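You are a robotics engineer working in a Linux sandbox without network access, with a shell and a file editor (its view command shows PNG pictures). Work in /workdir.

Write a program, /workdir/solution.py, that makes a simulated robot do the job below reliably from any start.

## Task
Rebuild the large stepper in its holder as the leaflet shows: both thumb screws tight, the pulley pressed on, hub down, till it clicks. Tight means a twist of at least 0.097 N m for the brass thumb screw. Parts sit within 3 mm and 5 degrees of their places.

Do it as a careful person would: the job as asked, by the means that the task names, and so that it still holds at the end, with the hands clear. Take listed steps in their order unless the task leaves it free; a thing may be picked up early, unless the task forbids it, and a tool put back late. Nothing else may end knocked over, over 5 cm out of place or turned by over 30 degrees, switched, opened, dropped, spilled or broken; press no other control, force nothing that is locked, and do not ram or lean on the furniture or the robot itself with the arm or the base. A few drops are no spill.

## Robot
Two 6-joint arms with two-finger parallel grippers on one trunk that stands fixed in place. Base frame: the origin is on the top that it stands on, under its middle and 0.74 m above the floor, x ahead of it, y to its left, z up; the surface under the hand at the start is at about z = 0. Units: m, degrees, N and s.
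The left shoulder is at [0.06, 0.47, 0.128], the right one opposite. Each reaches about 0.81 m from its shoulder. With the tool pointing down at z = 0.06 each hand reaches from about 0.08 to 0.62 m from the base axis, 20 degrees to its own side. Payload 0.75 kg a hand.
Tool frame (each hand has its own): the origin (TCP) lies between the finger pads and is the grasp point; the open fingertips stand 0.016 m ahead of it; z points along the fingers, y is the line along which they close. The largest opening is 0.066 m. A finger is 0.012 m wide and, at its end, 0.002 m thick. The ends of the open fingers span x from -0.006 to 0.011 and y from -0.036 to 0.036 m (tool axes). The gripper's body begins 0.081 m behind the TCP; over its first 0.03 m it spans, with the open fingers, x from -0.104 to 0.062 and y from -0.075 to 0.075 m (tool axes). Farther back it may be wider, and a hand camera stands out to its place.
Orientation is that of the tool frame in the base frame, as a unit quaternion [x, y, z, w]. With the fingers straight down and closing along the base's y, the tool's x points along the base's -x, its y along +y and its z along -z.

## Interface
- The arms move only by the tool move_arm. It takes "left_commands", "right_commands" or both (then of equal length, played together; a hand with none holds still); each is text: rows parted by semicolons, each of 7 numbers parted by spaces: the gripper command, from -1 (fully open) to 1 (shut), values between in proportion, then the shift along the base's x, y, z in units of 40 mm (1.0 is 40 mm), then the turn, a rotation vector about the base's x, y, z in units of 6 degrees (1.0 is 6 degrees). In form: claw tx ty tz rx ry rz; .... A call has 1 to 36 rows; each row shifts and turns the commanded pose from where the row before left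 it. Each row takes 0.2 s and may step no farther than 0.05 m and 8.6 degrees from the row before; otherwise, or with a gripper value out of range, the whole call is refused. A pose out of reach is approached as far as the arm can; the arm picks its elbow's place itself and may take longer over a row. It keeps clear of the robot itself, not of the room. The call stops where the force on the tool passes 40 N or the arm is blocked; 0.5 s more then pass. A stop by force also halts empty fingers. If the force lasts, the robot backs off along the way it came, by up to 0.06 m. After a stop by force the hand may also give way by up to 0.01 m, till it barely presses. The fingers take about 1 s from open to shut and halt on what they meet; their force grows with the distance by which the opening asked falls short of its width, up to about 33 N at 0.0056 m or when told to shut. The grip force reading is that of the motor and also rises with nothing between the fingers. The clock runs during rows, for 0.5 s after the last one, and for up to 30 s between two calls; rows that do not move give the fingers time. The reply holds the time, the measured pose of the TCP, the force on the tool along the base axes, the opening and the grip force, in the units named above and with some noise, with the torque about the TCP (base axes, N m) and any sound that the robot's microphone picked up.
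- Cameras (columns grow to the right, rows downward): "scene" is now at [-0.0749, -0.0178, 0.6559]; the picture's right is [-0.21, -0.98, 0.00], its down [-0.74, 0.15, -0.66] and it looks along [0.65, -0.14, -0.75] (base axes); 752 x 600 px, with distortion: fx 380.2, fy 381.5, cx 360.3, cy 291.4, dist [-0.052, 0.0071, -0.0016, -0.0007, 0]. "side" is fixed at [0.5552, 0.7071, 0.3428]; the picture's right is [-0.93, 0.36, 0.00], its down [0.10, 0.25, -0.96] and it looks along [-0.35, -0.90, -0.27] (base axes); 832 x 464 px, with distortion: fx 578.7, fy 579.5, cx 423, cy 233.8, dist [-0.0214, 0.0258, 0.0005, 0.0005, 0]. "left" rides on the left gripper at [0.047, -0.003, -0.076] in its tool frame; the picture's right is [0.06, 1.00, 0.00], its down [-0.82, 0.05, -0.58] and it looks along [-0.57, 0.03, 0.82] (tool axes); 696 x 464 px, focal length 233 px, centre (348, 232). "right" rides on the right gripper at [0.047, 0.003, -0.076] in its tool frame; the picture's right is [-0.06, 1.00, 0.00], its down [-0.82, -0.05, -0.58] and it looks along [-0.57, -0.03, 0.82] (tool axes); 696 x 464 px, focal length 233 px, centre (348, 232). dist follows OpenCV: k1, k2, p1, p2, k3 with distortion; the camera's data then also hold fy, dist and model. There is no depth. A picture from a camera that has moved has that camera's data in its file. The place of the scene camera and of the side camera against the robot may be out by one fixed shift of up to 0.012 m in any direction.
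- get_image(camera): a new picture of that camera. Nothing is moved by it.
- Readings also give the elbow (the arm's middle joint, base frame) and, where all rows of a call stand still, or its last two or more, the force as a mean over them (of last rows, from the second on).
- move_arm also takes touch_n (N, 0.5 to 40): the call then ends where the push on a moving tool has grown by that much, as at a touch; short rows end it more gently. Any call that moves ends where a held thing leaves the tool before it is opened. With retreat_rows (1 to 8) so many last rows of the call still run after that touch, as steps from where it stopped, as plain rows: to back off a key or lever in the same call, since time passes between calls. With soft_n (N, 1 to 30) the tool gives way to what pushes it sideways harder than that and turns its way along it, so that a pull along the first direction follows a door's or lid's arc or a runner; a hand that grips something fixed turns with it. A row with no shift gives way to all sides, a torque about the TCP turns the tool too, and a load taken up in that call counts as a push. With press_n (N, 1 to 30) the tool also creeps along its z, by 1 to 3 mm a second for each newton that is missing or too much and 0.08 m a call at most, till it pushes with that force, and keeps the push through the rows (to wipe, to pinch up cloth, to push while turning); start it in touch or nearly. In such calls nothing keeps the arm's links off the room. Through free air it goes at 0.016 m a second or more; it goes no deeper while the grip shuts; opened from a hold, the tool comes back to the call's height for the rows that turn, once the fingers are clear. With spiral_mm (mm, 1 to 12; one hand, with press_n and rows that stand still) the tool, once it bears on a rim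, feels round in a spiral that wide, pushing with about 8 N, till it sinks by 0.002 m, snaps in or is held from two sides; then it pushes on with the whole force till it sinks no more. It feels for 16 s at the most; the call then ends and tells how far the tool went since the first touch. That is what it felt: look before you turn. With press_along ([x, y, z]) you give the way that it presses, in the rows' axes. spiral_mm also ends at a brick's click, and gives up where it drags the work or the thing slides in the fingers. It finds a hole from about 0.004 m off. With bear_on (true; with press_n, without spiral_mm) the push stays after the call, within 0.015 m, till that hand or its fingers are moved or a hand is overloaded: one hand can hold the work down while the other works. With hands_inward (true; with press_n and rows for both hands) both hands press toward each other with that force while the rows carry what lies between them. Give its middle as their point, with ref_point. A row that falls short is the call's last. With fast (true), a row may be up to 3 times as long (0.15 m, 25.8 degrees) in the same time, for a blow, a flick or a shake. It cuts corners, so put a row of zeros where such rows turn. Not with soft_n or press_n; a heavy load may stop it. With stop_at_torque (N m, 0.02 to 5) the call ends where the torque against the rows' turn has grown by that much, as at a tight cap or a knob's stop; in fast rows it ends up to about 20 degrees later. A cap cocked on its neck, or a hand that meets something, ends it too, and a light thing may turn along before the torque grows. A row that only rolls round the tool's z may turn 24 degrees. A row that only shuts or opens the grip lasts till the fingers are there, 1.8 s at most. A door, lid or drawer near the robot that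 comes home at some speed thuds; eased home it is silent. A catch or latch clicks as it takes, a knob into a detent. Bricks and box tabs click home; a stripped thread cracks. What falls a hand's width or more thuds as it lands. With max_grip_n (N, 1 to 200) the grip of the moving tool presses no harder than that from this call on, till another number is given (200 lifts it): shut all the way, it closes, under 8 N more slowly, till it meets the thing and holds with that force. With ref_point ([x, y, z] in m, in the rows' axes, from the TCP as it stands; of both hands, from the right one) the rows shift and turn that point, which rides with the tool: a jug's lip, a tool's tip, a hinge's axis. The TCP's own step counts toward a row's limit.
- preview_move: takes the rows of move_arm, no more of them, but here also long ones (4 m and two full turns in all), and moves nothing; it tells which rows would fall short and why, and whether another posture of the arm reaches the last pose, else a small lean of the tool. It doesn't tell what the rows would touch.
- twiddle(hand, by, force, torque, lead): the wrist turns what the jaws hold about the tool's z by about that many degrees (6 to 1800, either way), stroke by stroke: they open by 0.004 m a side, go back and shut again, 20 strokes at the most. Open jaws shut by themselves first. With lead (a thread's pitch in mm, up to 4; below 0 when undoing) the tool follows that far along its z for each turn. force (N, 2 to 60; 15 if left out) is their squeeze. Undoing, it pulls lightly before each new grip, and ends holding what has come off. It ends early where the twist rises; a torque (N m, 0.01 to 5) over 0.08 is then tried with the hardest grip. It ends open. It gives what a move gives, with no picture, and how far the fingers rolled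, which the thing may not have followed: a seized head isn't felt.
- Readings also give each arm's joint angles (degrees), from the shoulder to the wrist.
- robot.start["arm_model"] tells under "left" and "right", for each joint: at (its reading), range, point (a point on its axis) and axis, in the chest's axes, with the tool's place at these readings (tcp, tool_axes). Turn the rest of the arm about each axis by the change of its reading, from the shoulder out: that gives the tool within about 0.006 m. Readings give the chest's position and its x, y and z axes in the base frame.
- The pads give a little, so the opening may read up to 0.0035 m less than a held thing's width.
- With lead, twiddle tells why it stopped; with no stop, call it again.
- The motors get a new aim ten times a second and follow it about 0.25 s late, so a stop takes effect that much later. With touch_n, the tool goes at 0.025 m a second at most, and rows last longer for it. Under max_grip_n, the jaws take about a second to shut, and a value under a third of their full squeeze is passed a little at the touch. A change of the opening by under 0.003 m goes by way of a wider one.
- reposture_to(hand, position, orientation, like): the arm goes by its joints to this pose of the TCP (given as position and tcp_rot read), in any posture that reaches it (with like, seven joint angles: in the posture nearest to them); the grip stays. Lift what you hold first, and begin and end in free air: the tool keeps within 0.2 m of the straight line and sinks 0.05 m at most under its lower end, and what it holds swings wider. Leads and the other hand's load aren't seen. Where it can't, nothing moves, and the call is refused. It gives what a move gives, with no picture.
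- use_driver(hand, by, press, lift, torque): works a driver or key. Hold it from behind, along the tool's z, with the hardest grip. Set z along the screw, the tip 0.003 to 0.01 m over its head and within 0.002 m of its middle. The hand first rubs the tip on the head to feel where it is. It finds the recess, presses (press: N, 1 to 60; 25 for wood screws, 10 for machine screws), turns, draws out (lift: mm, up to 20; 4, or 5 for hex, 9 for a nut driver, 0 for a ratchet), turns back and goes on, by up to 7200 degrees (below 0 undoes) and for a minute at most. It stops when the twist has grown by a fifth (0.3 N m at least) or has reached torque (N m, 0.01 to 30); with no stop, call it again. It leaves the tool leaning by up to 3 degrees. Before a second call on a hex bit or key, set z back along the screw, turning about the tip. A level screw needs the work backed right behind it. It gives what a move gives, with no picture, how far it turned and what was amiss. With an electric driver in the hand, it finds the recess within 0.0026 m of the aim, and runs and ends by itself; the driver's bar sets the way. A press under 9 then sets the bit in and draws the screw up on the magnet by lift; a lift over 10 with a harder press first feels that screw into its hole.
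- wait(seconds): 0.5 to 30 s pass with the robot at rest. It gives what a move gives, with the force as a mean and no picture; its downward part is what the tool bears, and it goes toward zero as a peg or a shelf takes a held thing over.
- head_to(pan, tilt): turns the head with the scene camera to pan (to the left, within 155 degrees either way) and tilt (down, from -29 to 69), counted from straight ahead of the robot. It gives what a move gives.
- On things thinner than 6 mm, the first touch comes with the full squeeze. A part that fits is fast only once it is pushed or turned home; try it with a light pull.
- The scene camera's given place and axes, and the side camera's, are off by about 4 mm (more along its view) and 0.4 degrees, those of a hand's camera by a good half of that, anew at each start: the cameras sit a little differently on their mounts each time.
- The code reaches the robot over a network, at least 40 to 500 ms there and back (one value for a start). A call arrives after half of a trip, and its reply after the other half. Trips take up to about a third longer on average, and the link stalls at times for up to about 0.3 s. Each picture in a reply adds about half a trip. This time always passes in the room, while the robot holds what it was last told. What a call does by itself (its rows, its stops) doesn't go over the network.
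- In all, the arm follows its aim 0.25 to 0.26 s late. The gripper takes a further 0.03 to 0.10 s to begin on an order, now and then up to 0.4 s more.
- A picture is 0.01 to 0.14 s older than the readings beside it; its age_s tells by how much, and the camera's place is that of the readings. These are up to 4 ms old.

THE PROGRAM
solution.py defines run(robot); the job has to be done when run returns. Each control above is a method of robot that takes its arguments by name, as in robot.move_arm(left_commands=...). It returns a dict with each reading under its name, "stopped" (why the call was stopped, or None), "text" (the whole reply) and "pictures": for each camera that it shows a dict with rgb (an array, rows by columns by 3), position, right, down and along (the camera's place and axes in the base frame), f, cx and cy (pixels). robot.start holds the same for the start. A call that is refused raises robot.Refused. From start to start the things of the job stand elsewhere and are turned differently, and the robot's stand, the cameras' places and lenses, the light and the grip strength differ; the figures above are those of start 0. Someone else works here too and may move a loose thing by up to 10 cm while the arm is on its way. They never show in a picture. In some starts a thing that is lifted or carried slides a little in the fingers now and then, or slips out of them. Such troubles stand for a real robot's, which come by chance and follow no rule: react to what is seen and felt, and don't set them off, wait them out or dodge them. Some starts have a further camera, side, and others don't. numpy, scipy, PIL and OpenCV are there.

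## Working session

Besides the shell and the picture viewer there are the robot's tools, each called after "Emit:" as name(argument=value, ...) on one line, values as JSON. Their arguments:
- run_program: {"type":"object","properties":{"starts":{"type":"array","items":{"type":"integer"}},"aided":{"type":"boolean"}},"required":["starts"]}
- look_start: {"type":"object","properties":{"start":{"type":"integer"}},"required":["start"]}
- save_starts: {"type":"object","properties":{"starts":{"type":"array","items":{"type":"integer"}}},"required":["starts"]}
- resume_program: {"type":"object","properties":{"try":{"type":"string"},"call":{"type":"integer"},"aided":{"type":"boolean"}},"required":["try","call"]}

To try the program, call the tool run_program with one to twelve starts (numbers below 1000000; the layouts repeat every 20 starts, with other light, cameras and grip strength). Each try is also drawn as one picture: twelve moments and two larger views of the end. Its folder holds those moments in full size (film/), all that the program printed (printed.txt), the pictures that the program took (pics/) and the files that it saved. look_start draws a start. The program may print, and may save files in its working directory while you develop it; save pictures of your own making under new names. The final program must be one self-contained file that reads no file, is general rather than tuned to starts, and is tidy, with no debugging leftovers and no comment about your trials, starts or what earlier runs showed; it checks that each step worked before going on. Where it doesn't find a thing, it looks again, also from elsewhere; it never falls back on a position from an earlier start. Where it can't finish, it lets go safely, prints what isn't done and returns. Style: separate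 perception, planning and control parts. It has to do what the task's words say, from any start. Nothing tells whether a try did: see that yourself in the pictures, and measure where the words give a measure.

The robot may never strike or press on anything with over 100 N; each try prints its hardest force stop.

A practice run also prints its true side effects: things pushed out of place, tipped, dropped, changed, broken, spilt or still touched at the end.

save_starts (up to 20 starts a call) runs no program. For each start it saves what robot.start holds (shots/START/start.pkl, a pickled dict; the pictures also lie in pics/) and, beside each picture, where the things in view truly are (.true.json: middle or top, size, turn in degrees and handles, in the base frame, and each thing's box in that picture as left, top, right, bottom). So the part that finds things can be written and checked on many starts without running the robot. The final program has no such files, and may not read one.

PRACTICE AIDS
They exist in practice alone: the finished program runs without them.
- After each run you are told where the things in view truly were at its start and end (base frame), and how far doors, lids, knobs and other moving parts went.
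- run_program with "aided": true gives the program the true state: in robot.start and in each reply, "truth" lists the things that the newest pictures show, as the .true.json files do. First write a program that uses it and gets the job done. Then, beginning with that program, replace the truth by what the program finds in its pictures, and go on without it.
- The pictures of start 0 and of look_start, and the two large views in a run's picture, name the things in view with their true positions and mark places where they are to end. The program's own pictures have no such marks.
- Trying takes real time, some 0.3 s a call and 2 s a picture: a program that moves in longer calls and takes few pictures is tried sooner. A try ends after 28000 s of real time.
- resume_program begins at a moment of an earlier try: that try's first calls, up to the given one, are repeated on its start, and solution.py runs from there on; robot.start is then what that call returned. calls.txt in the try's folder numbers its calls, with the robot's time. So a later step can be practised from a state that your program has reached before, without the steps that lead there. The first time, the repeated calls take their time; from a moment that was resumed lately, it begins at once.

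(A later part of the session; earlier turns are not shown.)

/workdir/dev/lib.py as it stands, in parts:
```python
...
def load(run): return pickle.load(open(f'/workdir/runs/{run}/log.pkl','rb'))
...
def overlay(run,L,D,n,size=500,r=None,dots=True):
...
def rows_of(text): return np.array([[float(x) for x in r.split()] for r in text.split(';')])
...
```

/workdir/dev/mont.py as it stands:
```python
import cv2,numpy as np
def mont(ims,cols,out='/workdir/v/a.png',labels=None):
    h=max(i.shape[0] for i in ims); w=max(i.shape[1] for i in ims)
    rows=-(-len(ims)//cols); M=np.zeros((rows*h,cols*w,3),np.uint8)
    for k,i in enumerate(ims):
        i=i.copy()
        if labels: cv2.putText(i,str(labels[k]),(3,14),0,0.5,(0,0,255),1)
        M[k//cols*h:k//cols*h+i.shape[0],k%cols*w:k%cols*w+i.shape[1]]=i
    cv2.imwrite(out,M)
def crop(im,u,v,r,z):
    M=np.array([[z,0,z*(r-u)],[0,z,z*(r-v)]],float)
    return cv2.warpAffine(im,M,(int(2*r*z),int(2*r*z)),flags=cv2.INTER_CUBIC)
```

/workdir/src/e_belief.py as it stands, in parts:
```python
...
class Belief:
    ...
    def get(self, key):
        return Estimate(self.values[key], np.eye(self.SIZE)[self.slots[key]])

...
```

View /workdir/runs/010_start14/film.png

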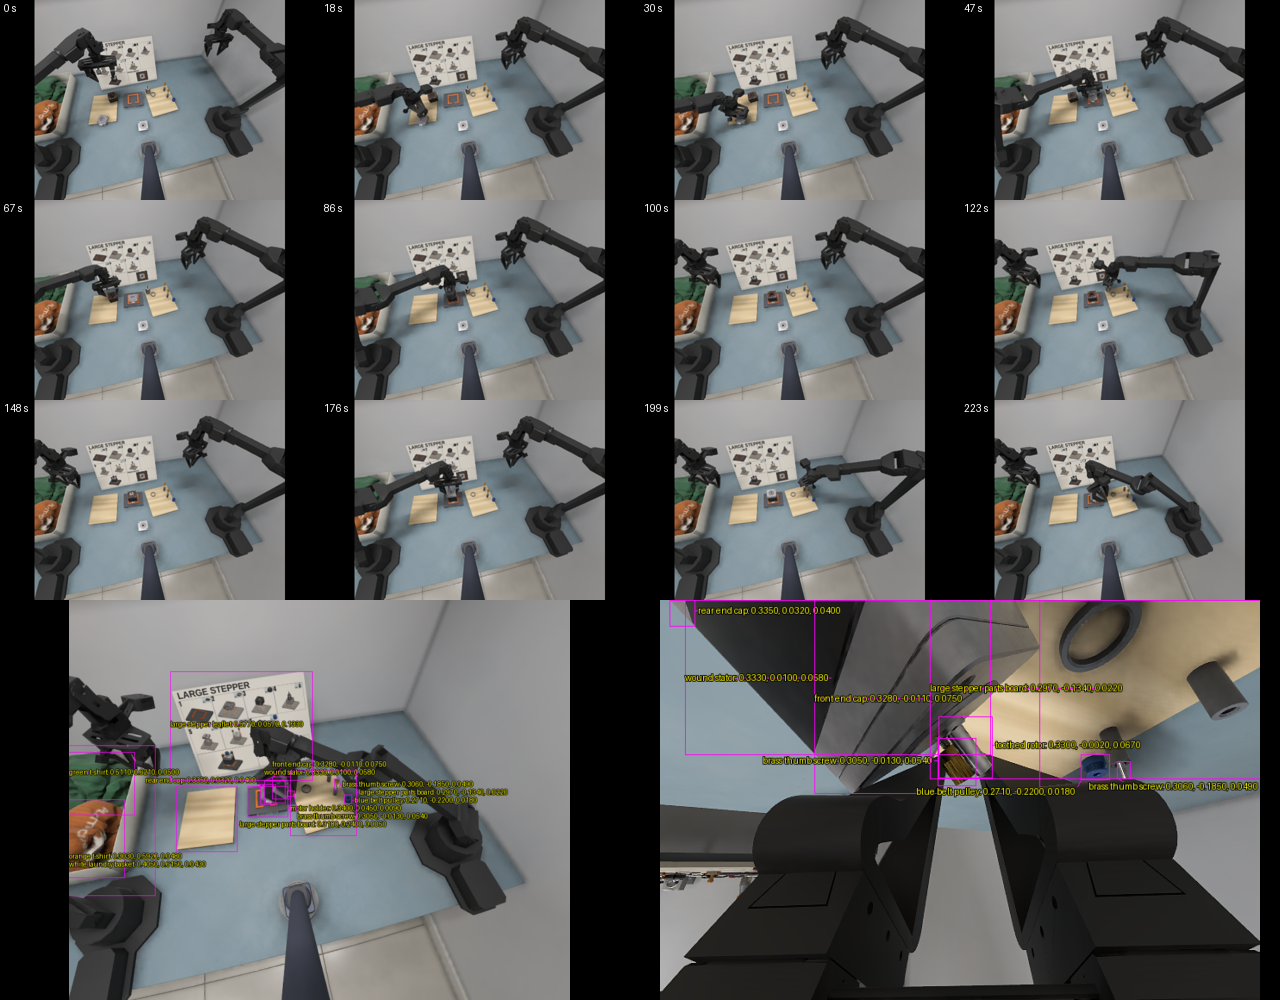

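```bash
cd /workdir && grep "move\|miss" runs/010_start14/trace.txt | cut -c1-190 | tail -n 42; python3 - <<'E'
import sys; sys.path.insert(0,'dev')
from lib import *
L,D=load('010_start14')
for n in (168,170,172,178,180,182,183):
    print(n,L[n]['right_joint angles'],L[n]['right_position'],L[n]['text'][-300:].replace('\n',' | ') if n>181 else '')
    if n>=180: print(rows_of(L[n]['kw']['right_commands']))
E
```

```text
[142  170]   miss l step 8 free 1 rad 0.6 tan -0.2 z 0.9 turn 0.22
[144  172]  move l pos [341.6  45.8 123.4] lag [-0.01 -0.65  0.15  0.17 -0.56  0.18] F [-0.2 -0.7  1.4] open 56.2
[144  172]   miss l step 3 free 0 rad 0.3 tan -0.3 z 0.7 turn 0.25
[146  174]  move l pos [341.4  46.  104.6] lag [-0.04 -0.46 -0.22  0.23 -0.21 -0.28] F [ 0.9 -0.4  2.4] open 56.2
[146  174]   miss l step 3 free 0 rad 0.1 tan -0.3 z 0.5 turn 0.31
[148  176]  move l pos [341.   46.6  94.9] lag [-0.02 -0.52 -0.07  0.16 -0.53 -0.13] F [-0.8 -0.8  1.6] open 56.2
[148  176]   miss l step 3 free 0 rad -0.5 tan -0.2 z 0.7 turn 0.24
[150  179]  move l pos [341.5  46.6  87.7] lag [-0.04 -0.33  0.05  0.05 -0.63 -0.48] F [-1.1  1.6  6.8] open 56.2
[150  179]   miss l step 3 free 0 rad -0.0 tan 0.3 z 3.0 turn 0.21
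[152  180]  move l pos [341.6  46.4  87.6] lag [ 0.01 -1.17 -0.53 -0.07 -0.22 -0.1 ] F [ 4.6 -5.9  4. ] open 56.2
[153  181]  move l pos [341.3  46.2  87.7] lag [-0.02 -1.15 -0.55  0.09 -0.19 -0.16] F [ 0.5 -1.7 -1. ] open 66.1
[154  183]  move l pos [341.   46.5 117.2] lag [ 0.07 -2.08 -1.06 -0.18 -0.08 -0.17] F [ 0.1 -0.6 -3.9] open 66.1
[154  183]   miss l step 8 free 1 rad -0.4 tan -0.1 z -2.4 turn 0.26
[156  188]  move l pos [329.4 301.6 253.1] lag [ 0.07 -1.09 -0.15 -0.1  -0.19 -0.03] F [ 4.  -3.   2.1] open 66.1
[156  188]   miss l step 40 free 1 rad -1.3 tan 1.0 z 3.1 turn 0.32
[157  190]  move r pos [ 379.1 -168.3  133.8] lag [ 0.22 -0.01 -0.96  0.    0.47 -0.05] F [-1.2 -1.   1.6] open 19.4
[157  190]   miss r step 40 free 1 rad -2.6 tan -0.5 z -6.0 turn 0.73
[159  194]  move r pos [ 361.7 -180.6  122.3] lag [ 0.01 -0.07 -0.08  0.03 -0.24  0.09] F [0.7 0.  2.8] open 34.6
[159  194]   miss r step 40 free 1 rad -0.2 tan 0.3 z -1.0 turn 0.41
[161  196]  move r pos [ 361.6 -180.8  108.9] lag [-0.23 -0.07 -0.13 -0.53 -0.16  1.  ] F [-0.1  0.7  2.5] open 34.6
[161  196]   miss r step 8 free 1 rad -0.3 tan 0.5 z -0.7 turn 0.42
[163  197]  move r pos [ 361.8 -181.3   95.1] lag [ 0.09  0.   -0.13 -0.58 -0.19  0.73] F [ 0.8 -0.2  3.4] open 34.6
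[163  197]   miss r step 8 free 1 rad -0.3 tan -0.1 z 0.2 turn 0.22
[165  199]  move r pos [ 362.2 -181.6   94.6] lag [-0.1  -0.11 -0.18  0.35 -0.26 -0.22] F [ 1.  -0.4  3.4] open 13.3
[166  201]  move r pos [ 361.5 -181.3  142.3] lag [-0.11 -1.08 -1.13 -0.1   0.04  0.01] F [ 0.   0.6 -4.2] open 13.3
[166  201]   miss r step 8 free 1 rad -0.3 tan 0.7 z 2.7 turn 0.33
[168  206]  move r pos [318.1  65.2 199. ] lag [ 0.1  -1.28  0.6   0.25 -0.81 -0.22] F [1.2 3.8 3.3] open 13.3
[168  206]   miss r step 40 free 1 rad -0.4 tan 1.3 z 9.6 turn 0.63
[170  208]  move r pos [319.7  66.3 167.9] lag [-0.4  -0.44  0.01  0.32 -0.29 -0.08] F [0.1 0.8 2.1] open 13.3
[170  208]   miss r step 8 free 1 rad 0.6 tan 0.1 z -7.4 turn 0.61
[172  210]  move r pos [319.7  65.7 168.6] lag [-0.02 -1.75 -0.27  0.09 -0.59  0.18] F [-2.  -3.2 -3.5] open 13.3
[172  210]   miss r step 8 free 1 rad -0.4 tan -0.8 z -6.6 turn 0.98
[174  211]  move r pos [318.7  65.3 174.1] lag [-0.24 -1.38 -0.64  0.05 -0.15 -0.28] F [-3.8 -3.6 -3.3] open 13.3
[174  211]   miss r step 8 free 1 rad 0.5 tan -0.3 z -0.9 turn 0.45
[176  214]  move r pos [319.2  64.9 165. ] lag [-0.01 -1.45  0.56  0.32 -0.71 -0.3 ] F [2.4 5.4 1.3] open 13.3
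[176  214]   miss r step 3 free 0 rad 0.2 tan -0.7 z 0.0 turn 0.17
[178  215]  move r pos [320.   66.4 150.9] lag [ 0.18 -1.93 -0.06  0.06 -0.14  0.43] F [ 6.2 10.6  0.9] open 13.3
[178  215]   miss r step 3 free 0 rad 0.2 tan -0.6 z -8.1 turn 0.67
[180  217]  move r pos [319.3  65.9 140. ] lag [-0.02 -1.7  -0.65  0.05  0.26 -0.01] F [ 7.7 10.9  1.1] open 13.3
[180  217]   miss r step 3 free 0 rad -0.8 tan -0.4 z -8.9 turn 0.65
[183  223]  move r pos [298.3 -35.1  87.1] lag [  8.99   2.64 -11.17 -38.53   2.23 281.82] F [-2.1 -1.2 -3.8] open 17.5
[183  223]   miss r step 3 free 0 rad -14.1 tan 38.1 z -13.6 turn 70.84
168 [57.6, 33.7, 0.0, 51.4, 21.6, 72.0, -48.0] [0.3176, 0.0668, 0.1995] 
170 [57.4, 34.5, 0.0, 55.7, 22.2, 68.2, -49.7] [0.3201, 0.0671, 0.1684] 
172 [57.4, 34.5, 0.0, 55.4, 22.0, 68.8, -49.0] [0.3202, 0.0662, 0.1692] 
178 [57.3, 34.5, 0.0, 59.1, 23.1, 65.0, -50.9] [0.3205, 0.0668, 0.1515] 
180 [57.3, 34.5, 0.0, 61.2, 23.6, 62.9, -51.9] [0.32, 0.0663, 0.1407] 
[[ 1.    0.04 -0.01 -0.24  0.05 -0.04  0.04]
 [ 1.    0.    0.    0.    0.    0.    0.  ]]
182 [54.2, 63.2, 0.0, 14.2, 24.4, 124.6, -133.2] [0.3026, -0.0172, 0.1048]  | right_joint angles: [54.2, 63.2, 0.0, 14.2, 24.4, 124.6, -133.2] | right_elbow: [0.232, -0.2309, 0.21] | right joints allow a turn about the tool's z of: [300.0, -40.0] | chest position: [0.0001, -0.0002, 0.128] | chest axes: [[1.0, 0.0, 0.0], [0.0, 1.0, 0.0], [0.0, 0.0, 1.0]] | head pan, tilt: [-12.6, 56.5]
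[[ 1.    0.08 -0.05 -0.46 -0.19  0.12  0.75]
 [ 1.    0.01 -0.07 -0.03  0.01 -0.01  0.79]
 [ 1.    0.01 -0.07 -0.03  0.01 -0.01  0.79]
 [ 1.    0.01 -0.07 -0.03  0.01 -0.01  0.79]
 [ 1.    0.   -0.07 -0.03  0.01 -0.01  0.79]
 [ 1.    0.01 -0.07 -0.03  0.01 -0.01  0.79]
 [ 1.    0.   -0.07 -0.03  0.01 -0.01  0.79]
 [ 1.    0.01 -0.07 -0.03  0.01 -0.01  0.8 ]
 [ 1.    0.   -0.07 -0.03  0.01 -0.01  0.8 ]
 [ 1.    0.   -0.07 -0.03  0.01 -0.01  0.8 ]
 [ 1.    0.   -0.08 -0.04  0.01 -0.01  0.8 ]
 [ 1.   -0.04 -0.14 -0.06  0.   -0.01  0.81]
 [ 1.   -0.06 -0.18 -0.08 -0.01 -0.03  0.77]
 [ 1.   -0.17 -0.12 -0.07  0.   -0.01  0.86]
 [ 1.   -0.07 -0.17 -0.07  0.   -0.01  0.79]
 [ 1.   -0.06 -0.16 -0.06  0.   -0.01  0.79]
 [ 1.   -0.06 -0.16 -0.06  0.   -0.01  0.79]
 [ 1.   -0.05 -0.15 -0.06  0.   -0.    0.79]
 [ 1.   -0.04 -0.14 -0.05  0.   -0.    0.79]
 [ 1.   -0.03 -0.14 -0.05  0.   -0.    0.79]]
183 [55.6, 61.3, 0.0, 22.0, 17.5, 125.2, -149.7] [0.2984, -0.0354, 0.0866] e arm can: row 4 (row 4: joint 5 at its end (1 is at the shoulder); short by 0.002 m and 5.0 degrees) | right joints allow a turn about the tool's z of: [320.0, -20.0] | chest position: [0.0001, -0.0002, 0.128] | chest axes: [[1.0, 0.0, 0.0], [0.0, 1.0, 0.0], [0.0, 0.0, 1.0]] | head pan, tilt: [-12.6, 56.5]
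[[ 1.   -0.03 -0.12 -0.04  0.   -0.    0.79]
 [ 1.   -0.01 -0.12 -0.04  0.01 -0.    0.79]
 [ 1.   -0.01 -0.11 -0.04  0.01 -0.    0.79]
 [ 1.    0.   -0.1  -0.04  0.01 -0.    0.79]
 [ 1.    0.01 -0.09 -0.03  0.01 -0.    0.79]
 [ 1.    0.01 -0.07 -0.03  0.01 -0.    0.79]
 [ 1.    0.03 -0.06 -0.02  0.01 -0.    0.79]
 [ 1.    0.03 -0.05 -0.02  0.01 -0.    0.79]
 [ 1.    0.04 -0.04 -0.02  0.01 -0.    0.79]
 [ 1.    0.05 -0.01 -0.01  0.01 -0.06  0.71]
 [ 1.    0.05 -0.01 -0.02  0.02  0.04  0.87]
 [ 1.    0.06  0.01 -0.    0.01 -0.01  0.79]
 [ 1.    0.06  0.02 -0.    0.01 -0.01  0.79]
 [ 1.    0.07  0.03  0.    0.01 -0.01  0.79]
 [ 1.    0.07  0.04  0.    0.01 -0.    0.79]
 [ 1.    0.08  0.07  0.31  0.21 -0.12  0.79]
 [ 1.    0.08  0.07  0.01  0.   -0.02  0.79]
 [ 1.    0.08  0.09  0.02  0.   -0.02  0.79]
 [ 1.    0.    0.    0.    0.    0.    0.  ]]
```

```bash
cd /workdir && for s in 1 8 2 4; do echo "=== $s"; grep -v "^\[.*\]  move\|holder  \|offsets" runs/010_start$s/trace.txt | cut -c1-170 | tail -n 16; done
```

```text
=== 1
[ 38   58]    l stator        sup 0.79 vis 149 sur 0.8 ok  d[ 2.  -2.6 -0.5  0.3  1.8  0.6]
[ 38   58] PLAN stator left tilt 0 cost 0.06 yaw 0 [-37.  29.  84.  -2.  64. -34.]
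[ 38   58] == pick ['stator']
[ 39   62]   miss l step 40 free 1 rad 1.0 tan 0.4 z 2.6 turn 0.34
[ 40   62]    l stator        sup 0.79 vis 162 sur 1.1 ok  d[-0.2  0.2  0.2  0.3 -0.4 -0.1]
[ 41   64]   miss l step 8 free 1 rad 0.2 tan -0.4 z 0.2 turn 0.34
[ 42   64]    l stator        sup 0.81 vis 168 sur 1.0 ok  d[-0.   0.5  0.2  0.1 -0.  -0.1]
[ 43   66]   miss l step 8 free 1 rad -0.1 tan -0.4 z 0.2 turn 0.23
[ 44   66]    l stator        sup 0.83 vis 172 sur 0.9 ok  d[ 0.  -0.2 -0.1  0.2  0.  -0.2]
[ 46   70]   miss l step 8 free 1 rad 0.3 tan 0.3 z -0.9 turn 0.16
[ 47   70]    l stator        sup 0.84 vis 178 sur 0.3 ok  d[-0.4  0.1 -0.3  0.2  0.1  0. ]
[ 47   70] == set_in ['stator']
[ 48   75]   miss l step 40 free 1 rad -0.3 tan -0.2 z 1.5 turn 0.46
[ 49   75]    l stator        sup 0.56 vis 170 sur 3.7 BAD d[ 4.8 -0.8 -2.5  0.7 -4.5 -0.6] seat[ 4.7 -0.4 19.4  0.7 -4.3 -0.8]
[ 49   75]    l rear end cap  sup 0.69 vis  26 sur 1.3 ok  d[ 1.6  0.4  0.2  0.  -0.2 -0.1] seat[ 1.3  0.   0.3  0.1 -0.1  0. ]
[ 49   75] TROUBLE the stator has left the fingers
=== 8
[ 83  120]    r stator        sup 0.84 vis 153 sur 0.5 ok  d[ 0.1  0.2 -0.  -0.  -0.   0.1] seat[ 0.1  0.3  0.   0.  -0.  -0.1]
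[ 83  120]    r rear end cap  sup 0.83 vis  65 sur 0.4 ok  d[-0.1 -0.   0.  -0.   0.   0.1] seat[-0.2 -0.3  0.1  0.   0.  -0. ]
[ 83  120] LOWER rotor to [ 0.  -0.1  1. ] got [ 0.2 -0.7  1.  -0.9 -0.9 -0. ]
[ 83  120] == let_go ['rotor']
[ 86  126]   miss r step 8 free 1 rad 0.5 tan 0.1 z -4.1 turn 0.40
[ 87  126]    r rotor         sup 0.80 vis  80 sur 2.1 ok  d[-1.5 -0.6  0.3 -2.1  0.5  0. ] seat[0.1 0.3 0.8 0.7 0.6 0. ]
[ 87  126]    r stator        sup 0.85 vis 157 sur 0.8 ok  d[-0.4 -0.3  0.2 -0.   0.1 -0.1] seat[-0.3 -0.2  0.2  0.1  0.1 -0.3]
[ 87  126]    r rear end cap  sup 0.85 vis  27 sur 0.3 ok  d[ 0.  -0.   0.  -0.  -0.  -0.1] seat[-0.2 -0.3  0.1  0.  -0.  -0.2]
[ 87  126] SETTLE rotor [ 0.1 -0.1  0.6  0.5  0.7  0. ]
[ 87  126] == install ['front end cap']
[ 87  126] PLAN front end cap right tilt 30 cost 1.41 yaw 180 [ 15.  16. 116.  44.  27. -73.]
[ 87  126] == inspect ['front end cap']
[ 88  130]   miss r step 40 free 1 rad 0.2 tan -0.3 z 0.9 turn 0.25
[ 90  134]   miss r step 40 free 1 rad -0.5 tan 0.0 z -0.4 turn 0.38
[ 92  141]   miss r step 40 free 1 rad 1.3 tan 0.2 z -0.2 turn 0.47
[ 93  141] TROUBLE the front end cap isn't where it was seen
=== 2
[ 62   91]    r stator        sup 0.86 vis 164 sur 0.7 ok  d[-0.3 -0.1  0.6 -0.   0.1  0.2] seat[ 0.3  0.2  0.7  0.  -0.1  0.2]
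[ 62   91]    r rear end cap  sup 0.75 vis  11 sur 0.8 BAD d[-0.1 -0.2 -0.  -0.1  0.1 -0.1] seat[ 0.1  0.1  0.1 -0.1  0.  -0.1]
[ 62   91] == inspect ['rotor']
[ 63   94]   miss r step 40 free 1 rad -0.2 tan 1.6 z -0.1 turn 0.23
[ 64   94]    r rotor         sup 0.74 vis  54 sur 0.6 ok  d[ 0.6  0.2 -2.4 -0.  -0.1 -0. ]
[ 64   94] PLAN rotor right tilt 20 cost 0.25 yaw 180 [ 57.  -3. 125.   1.  38.  -9.]
[ 64   94] == pick ['rotor']
[ 65   98]   miss r step 40 free 1 rad 1.9 tan -0.0 z 0.5 turn 0.29
[ 66   98]    r rotor         sup 0.70 vis  99 sur 0.6 ok  d[ 0.5 -0.   0.2  0.1  0.1  0. ]
[ 67  100]   miss r step 8 free 1 rad 1.3 tan 1.5 z 2.2 turn 0.41
[ 68  100]    r rotor         sup 0.76 vis 109 sur 0.8 ok  d[ 0.1 -0.2  0.3 -0.   0.2  0. ]
[ 69  102]   miss r step 8 free 1 rad 0.1 tan 0.7 z -0.3 turn 0.42
[ 70  102]    r rotor         sup 0.75 vis 132 sur 1.3 ok  d[0.7 0.1 0.7 0.  0.  0. ]
[ 72  106]   miss r step 8 free 1 rad -0.7 tan 0.8 z -0.2 turn 0.33
[ 73  106]    r rotor         sup 0.41 vis 103 sur 1.1 BAD d[ 1.1 -0.2 -0.6  1.3 -1.2 -0. ]
[ 73  106] TROUBLE the rotor has left the fingers
=== 4
[ 60   84]   miss l step 8 free 1 rad -0.9 tan 1.3 z -2.1 turn 0.53
[ 61   84]    l rotor         sup 0.63 vis 119 sur 0.8 ok  d[-0.1  0.1  0.2 -0.2 -0.1 -0. ]
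[ 62   85]   miss l step 8 free 1 rad -0.2 tan 0.1 z -0.0 turn 0.45
[ 63   85]    l rotor         sup 0.66 vis 116 sur 0.7 ok  d[-0.1  0.2  0.1 -0.  -0.  -0. ]
[ 65   89]   miss l step 8 free 1 rad 0.7 tan -0.1 z 1.2 turn 0.25
[ 66   89]    l rotor         sup 0.64 vis  95 sur 0.4 ok  d[ 0.5  0.2 -0.4  0.2 -0.4  0. ]
[ 66   89] == set_in ['rotor']
[ 67   92]   miss l step 40 free 1 rad -1.0 tan 0.6 z 4.4 turn 0.59
[ 68   92]    l rotor         sup 0.60 vis  98 sur 0.4 ok  d[ 0.1 -0.2 -0.4 -0.3 -0.3  0. ] seat[-1.4  0.5 69.2 -0.   0.  -0. ]
[ 68   92]    l stator        sup 0.72 vis 114 sur 1.9 ok  d[-1.3 -0.1  0.1  0.1  0.8  0.1] seat[-1.3 -0.2  0.2  0.1  0.8  0. ]
[ 68   92]    l rear end cap  sup 0.83 vis  34 sur 1.8 ok  d[ 0.6  0.2  0.1  0.  -0.2  0.3] seat[ 0.3 -0.   0.2  0.1 -0.2  0.5]
[ 69   95]   miss l step 8 free 1 rad -0.3 tan -1.1 z -0.2 turn 0.38
[ 70   95]    l rotor         sup 0.54 vis  97 sur 0.2 BAD d[-0.  -0.  -0.  -0.1  0.   0. ] seat[ 0.1 -1.1 51.  -0.4  0.3  0. ]
[ 70   95]    l stator        sup 0.75 vis 119 sur 1.5 ok  d[-0.4 -0.2  0.2 -0.   0.4  0.1] seat[-0.5 -0.3  0.2 -0.   0.5 -0.3]
[ 70   95]    l rear end cap  sup 0.84 vis  35 sur 1.0 ok  d[ 0.3  0.2  0.   0.  -0.1  0. ] seat[-0.2 -0.2  0.1  0.   0.   0.3]
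[ 70   95] TROUBLE the rotor isn't where it should be
```

```bash
cd /workdir && grep "LOWER\|SETTLE\|TROUBLE\|PLAN\|TEXT" runs/010_start6/trace.txt | cut -c1-170; grep -h TEXT runs/010_start*/trace.txt | cut -c1-260 | head -20
```

```text
[  3    5] PLAN rear end cap left tilt 15 cost 3.01 yaw 0 [-49.  18. 107.  -6.  70. -19.]
[ 11   21] PLAN rear end cap left tilt 15 cost 3.26 yaw 0 [-48.  18. 107.  -9.  69. -18.]
[ 26   44] LOWER rear end cap to [ 0.  -0.1 -1.2] got [ 0.1 -0.2  0.7 -0.3  0.3 -0.3]
[ 30   49] SETTLE rear end cap [-0.  -0.4  0.6 -0.1  0.8 -0.3]
[ 30   49] PLAN stator left tilt 30 cost 0.82 yaw 0 [-51.  26.  93.  31.  54. -87.]
[ 32   56] PLAN stator left tilt 30 cost 0.80 yaw 0 [-50.  26.  94.  31.  54. -86.]
[ 51   85] LOWER stator to [ 0.  -0.  -3.5] got [ 0.5 -0.   0.1 -0.1 -0.1  0. ]
[ 55   90] SETTLE stator [ 0.7 -0.3 -0.  -0.3 -0.   0.1]
[ 55   90] PLAN rotor right tilt 20 cost 0.26 yaw 315 [ 71.  15. 102.  -4.  43.  10.]
[ 64  110] PLAN rotor right tilt 20 cost 0.26 yaw 315 [ 72.  16. 101.  -6.  43.   8.]
[ 83  136] LOWER rotor to [ 0. -0. 41.] got [ 0.6  0.1 42.1 -0.2  0.4  0. ]
[ 85  139] LOWER rotor to [-0.  -0.  34.6] got [-0.3 -1.2 32.7 -0.9  0.9  0. ]
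[ 87  141] LOWER rotor to [ 0.   0.2 24.6] got [-0.5 -0.9 23.  -0.6  0.6  0. ]
[ 89  144] LOWER rotor to [-0.   0.1 11. ] got [-0.5 -0.8 13.6 -1.1  0.6  0. ]
[ 91  147] LOWER rotor to [0.  0.1 1. ] got [-1.2 -1.   1.3 -1.3  0.7  0. ]
[ 93  150] LOWER rotor to [-0.1  0.  -5. ] got [-0.5  0.1 -1.2 -1.3  0.6 -0. ]
[ 97  155] SETTLE rotor [ 0.4  0.7  0.2  0.7 -0.5 -0. ]
[ 97  155] PLAN front end cap right tilt 20 cost 0.81 yaw 180 [ 79.   3. 131. -18.  61. 143.]
[ 99  160] PLAN front end cap right tilt 20 cost 0.81 yaw 180 [ 79.   4. 131. -18.  61. 143.]
[114  185] LOWER front end cap to [-0.   0.  34.5] got [-0.3 -0.3 36.   0.1 -0.2  0.1]
[116  188] LOWER front end cap to [ 0.1 -0.1 16. ] got [-0.8 -1.  17.1  0.1 -0.1 -0. ]
[118  191] LOWER front end cap to [-0.  -0.1  6. ] got [-0.6 -1.   7.9  0.1 -0.2  0.1]
[120  194] LOWER front end cap to [ 0.1 -0.  -3.5] got [-0.2  0.2  0.2 -0.  -0.2  0.1]
[124  199] SETTLE front end cap [-0.3  0.3  0.1 -0.2 -0.1 -0.2]
[124  199] PLAN thumb screw right tilt 10 cost 0.49 yaw 105 [ 25.   7. 107.  -1.  56.  -8.]
[126  205] PLAN thumb screw right tilt 10 cost 0.47 yaw 105 [ 25.   8. 108.  -1.  55.  -8.]
[141  228] LOWER thumb screw to [-0.  -0.1 59. ] got [-0.2 -0.7 61.8 -0.3  0.2  0. ]
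[143  234] LOWER thumb screw to [-42.3 -43.7  52.9] got [ 3.   4.8 40.2  7.2 -4.1  0. ]
[145  239] LOWER thumb screw to [-42.7 -43.9  42.9] got [-15.5 -18.7  52.5  10.1  -4.4   0. ]
[153  248] LOWER thumb screw to [-42.8 -41.9  42.9] got [-3.5 10.2 47.8 14.2 -1.3  0. ]
[155  252] TROUBLE the thumb screw isn't where it should be
```

```bash
cd /workdir && python3 - <<'E'
import sys; sys.path.insert(0,'dev')
from lib import *
ims=[]
for run,ns in (('010_start1',(47,49)),('010_start2',(70,73)),('010_start4',(66,70))):
    L,D=load(run)
    for n in ns: ims.append(overlay(run,L,D,n,size=520))
mont([ims[i] for i in (0,2,4,1,3,5)],3)
E
```

```text
(no output)
```

View /workdir/v/a.png

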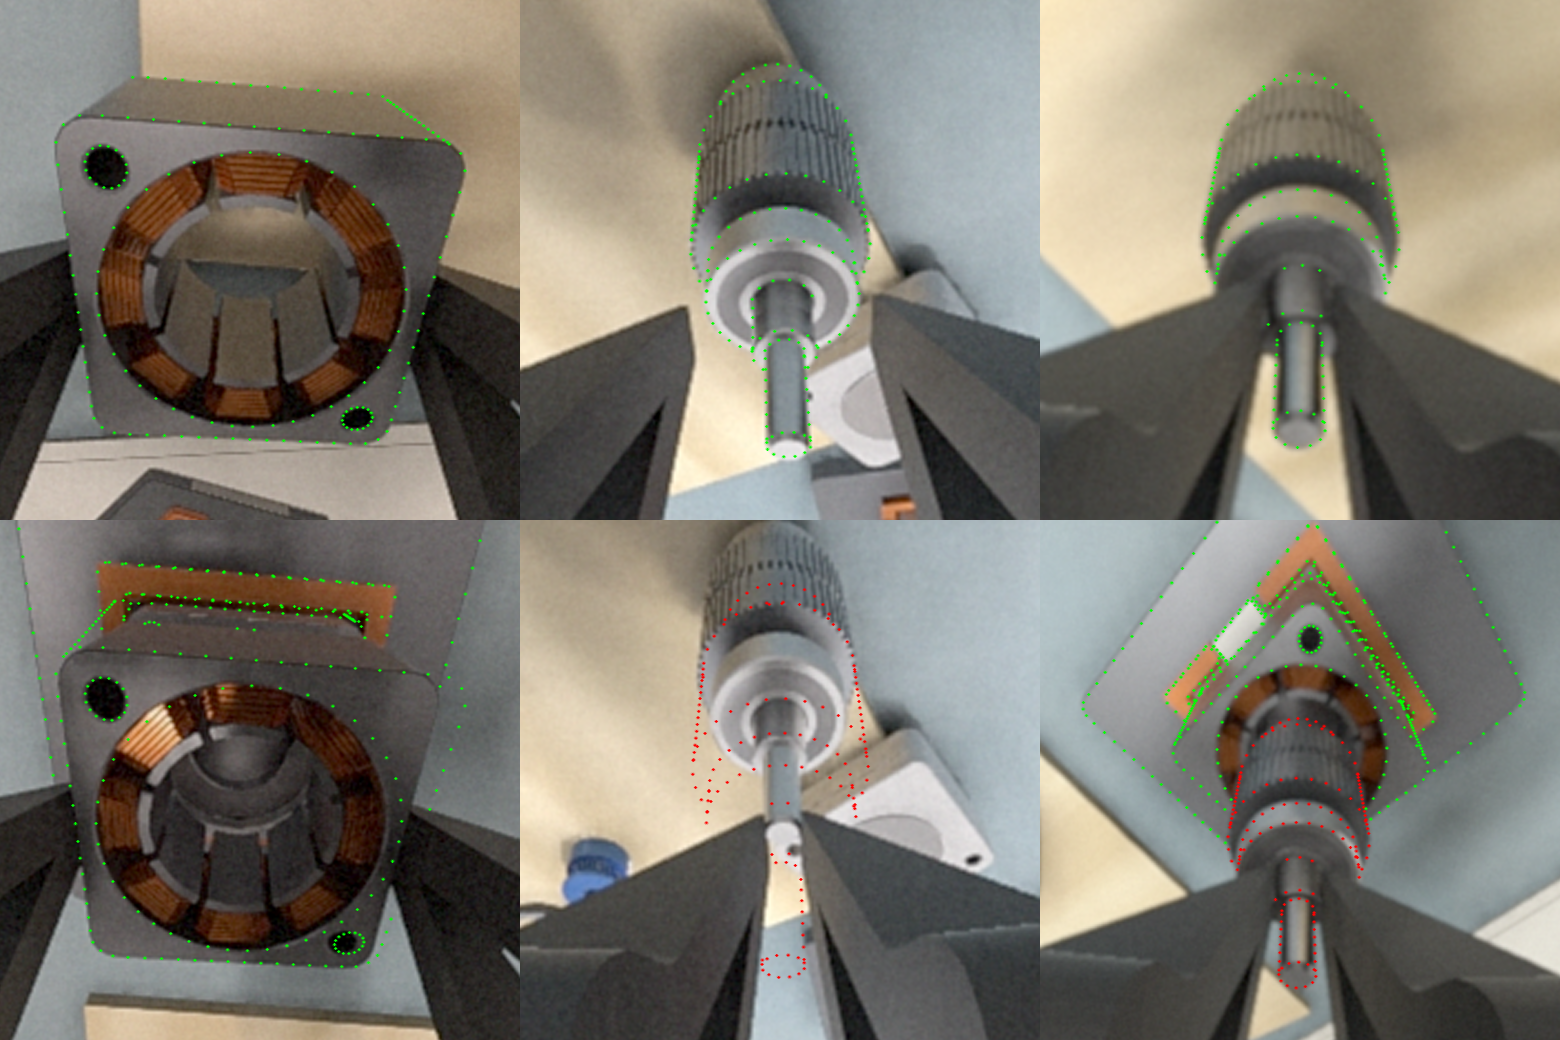

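```bash
cd /workdir && python3 - <<'E'
import sys; sys.path.insert(0,'dev')
from lib import *
for run,h,ns in (('010_start1','left',(45,46,47,48,49)),('010_start2','right',(71,72,73))):
    L,D=load(run)
    for n in ns:
        e=L[n]; print(run,n,e['call'],e['t'],e.get(h+'_opening'),e.get(h+'_grasp_force'),e.get(h+'_contact_force'),e['stopped'])
        print('    ',[ (t['name'][:8],t['centre'],t.get('tilt'),t['yaw']) for t in e.get('truth',[]) if 'rotor' in t['name'] or 'stator' in t['name']])
print(L[72]['text']); print(L[72].keys())
L,D=load('010_start8')
for n,e in enumerate(L):
    for t in e.get('truth') or []:
        if 'front' in t['name']: print(n,e['call'],e['t'],t['centre'],end='; ')
E
```

```text
010_start1 45 move_arm 68.1 0.0563 31.5 [0.6, -0.2, 3.4] None
     [('wound st', [0.444, 0.177, 0.029], 0, 173.0), ('toothed ', [0.487, 0.031, 0.043], 0, -172.0)]
010_start1 46 move_arm 70.2 0.0563 31.9 [0.8, -0.6, -7.9] None
     [('wound st', [0.445, 0.176, 0.052], 0, 173.0), ('toothed ', [0.487, 0.031, 0.043], 0, -172.0)]Traceback (most recent call last):
  File "<stdin>", line 6, in <module>
KeyError: 't'
```

```bash
cd /workdir && python3 - <<'E'
import sys; sys.path.insert(0,'dev')
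from lib import *
for run,h,ns in (('010_start1','left',(47,48,49)),('010_start2','right',(71,72,73))):
    L,D=load(run)
    for n in ns:
        e=L[n]; print(run,n,e['call'],e.get('t'),e.get(h+'_opening'),e.get(h+'_grasp_force'),e.get(h+'_contact_force'),e['stopped'])
        print('    ',[ (t['name'][:8],t['centre'],t.get('tilt'),t['yaw']) for t in e.get('truth',[]) if 'rotor' in t['name'] or 'stator' in t['name']])
print(L[72]['text']); print(L[72].keys())
L,D=load('010_start8'); last=None
for n,e in enumerate(L):
    for t in e.get('truth') or []:
        if 'front' in t['name']:
            print((n,e.get('t'),t['centre']) if t['centre']!=last else n,end='; '); last=t['centre']
E
```

```text
010_start1 47 get_image None None None None None
     [('wound st', [0.445, 0.176, 0.053], 0, 173.0), ('toothed ', [0.487, 0.031, 0.043], 0, -172.0)]
010_start1 48 move_arm 75.4 0.0563 31.8 [-1.9, 3.1, -3.6] None
     [('wound st', [0.312, 0.061, 0.063], 2, 86.0), ('toothed ', [0.487, 0.031, 0.043], 0, -172.0)]
010_start1 49 get_image None None None None None
     [('wound st', [0.312, 0.061, 0.063], 2, 86.0), ('toothed ', [0.487, 0.031, 0.043], 0, -172.0)]
010_start2 71 move_arm 104.0 0.0092 33.2 [0.5, 0.1, 5.9] None
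     [('wound st', [0.278, 0.045, 0.048], 0, -20.0), ('toothed ', [0.259, -0.166, 0.051], 0, 153.0)]
010_start2 72 move_arm 106.0 0.0054 32.9 [-0.4, -0.5, -0.1] None
     [('wound st', [0.278, 0.045, 0.048], 0, -20.0), ('toothed ', [0.257, -0.167, 0.052], 0, 151.0)]
010_start2 73 get_image None None None None None
     [('wound st', [0.278, 0.045, 0.048], 0, -20.0), ('toothed ', [0.257, -0.167, 0.052], 0, 151.0)]
t: 106.0
left_position: [0.3281, 0.3005, 0.2527]
left_tcp_rot: [0.267, 0.963, -0.011, 0.009]
left_contact_force: [1.9, -0.6, -1.2]
left_wrist_torque: [0.01, -0.02, 0.08]
left_opening: 0.066
left_grasp_force: 0.0
left_joint angles: [31.7, -8.8, 0.0, 95.2, 0.9, 92.3, 0.7]
left_elbow: [0.0709, 0.463, 0.4341]
right_position: [0.2585, -0.162, 0.1087]
right_tcp_rot: [-0.53, 0.829, 0.079, 0.158]
right_contact_force: [-0.4, -0.5, -0.1]
right_wrist_torque: [0.15, -0.02, 0.01]
right_opening: 0.0054
right_grasp_force: 32.9
right_joint angles: [56.7, -5.6, 0.0, 122.6, 1.3, 42.8, -9.3]
right_elbow: [0.0769, -0.445, 0.4321]
right joints allow a turn about the tool's z of: [180.0, -160.0]
chest position: [-0.0, 0.0, 0.128]
chest axes: [[1.0, 0.0, 0.0], [0.0, 1.0, 0.0], [0.0, 0.0, 1.0]]
head pan, tilt: [-1.7, 54.5]
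dict_keys(['stopped', 'text', 't', 'left_position', 'left_tcp_rot', 'left_contact_force', 'left_wrist_torque', 'left_opening', 'left_grasp_force', 'left_joint angles', 'left_elbow', 'right_position', 'right_tcp_rot', 'right_contact_force', 'right_wrist_torque', 'right_opening', 'right_grasp_force', 'right_joint angles', 'right_elbow', "right joints allow a turn about the tool's z of", 'chest position', 'chest axes', 'head pan, tilt', 'truth', 'pictures', 'call', 'kw'])
(0, 0.0, [0.473, -0.285, 0.01]); 1; 2; 3; 4; 5; 6; 7; 8; 9; 10; 11; 12; 13; 14; 15; 16; 17; 18; 19; 20; 21; 22; 23; 24; 25; 26; 27; 28; 29; 30; 31; 32; 33; 34; 35; 36; 37; 38; 39; 40; 41; 42; 43; 44; 45; 46; 47; 48; 49; 50; 51; 52; 53; 54; 55; 56; 57; 58; 59; 60; 61; 62; 63; 64; 65; 66; 67; 68; 69; 70; 71; 72; 73; 74; 75; 76; 77; 78; 79; 80; 81; 82; 83; 84; 85; 86; 87; (88, 129.7, [0.403, -0.294, 0.01]); (89, None, [0.394, -0.295, 0.01]); (90, 134.5, [0.388, -0.296, 0.01]); 91; 92; 93; 
```

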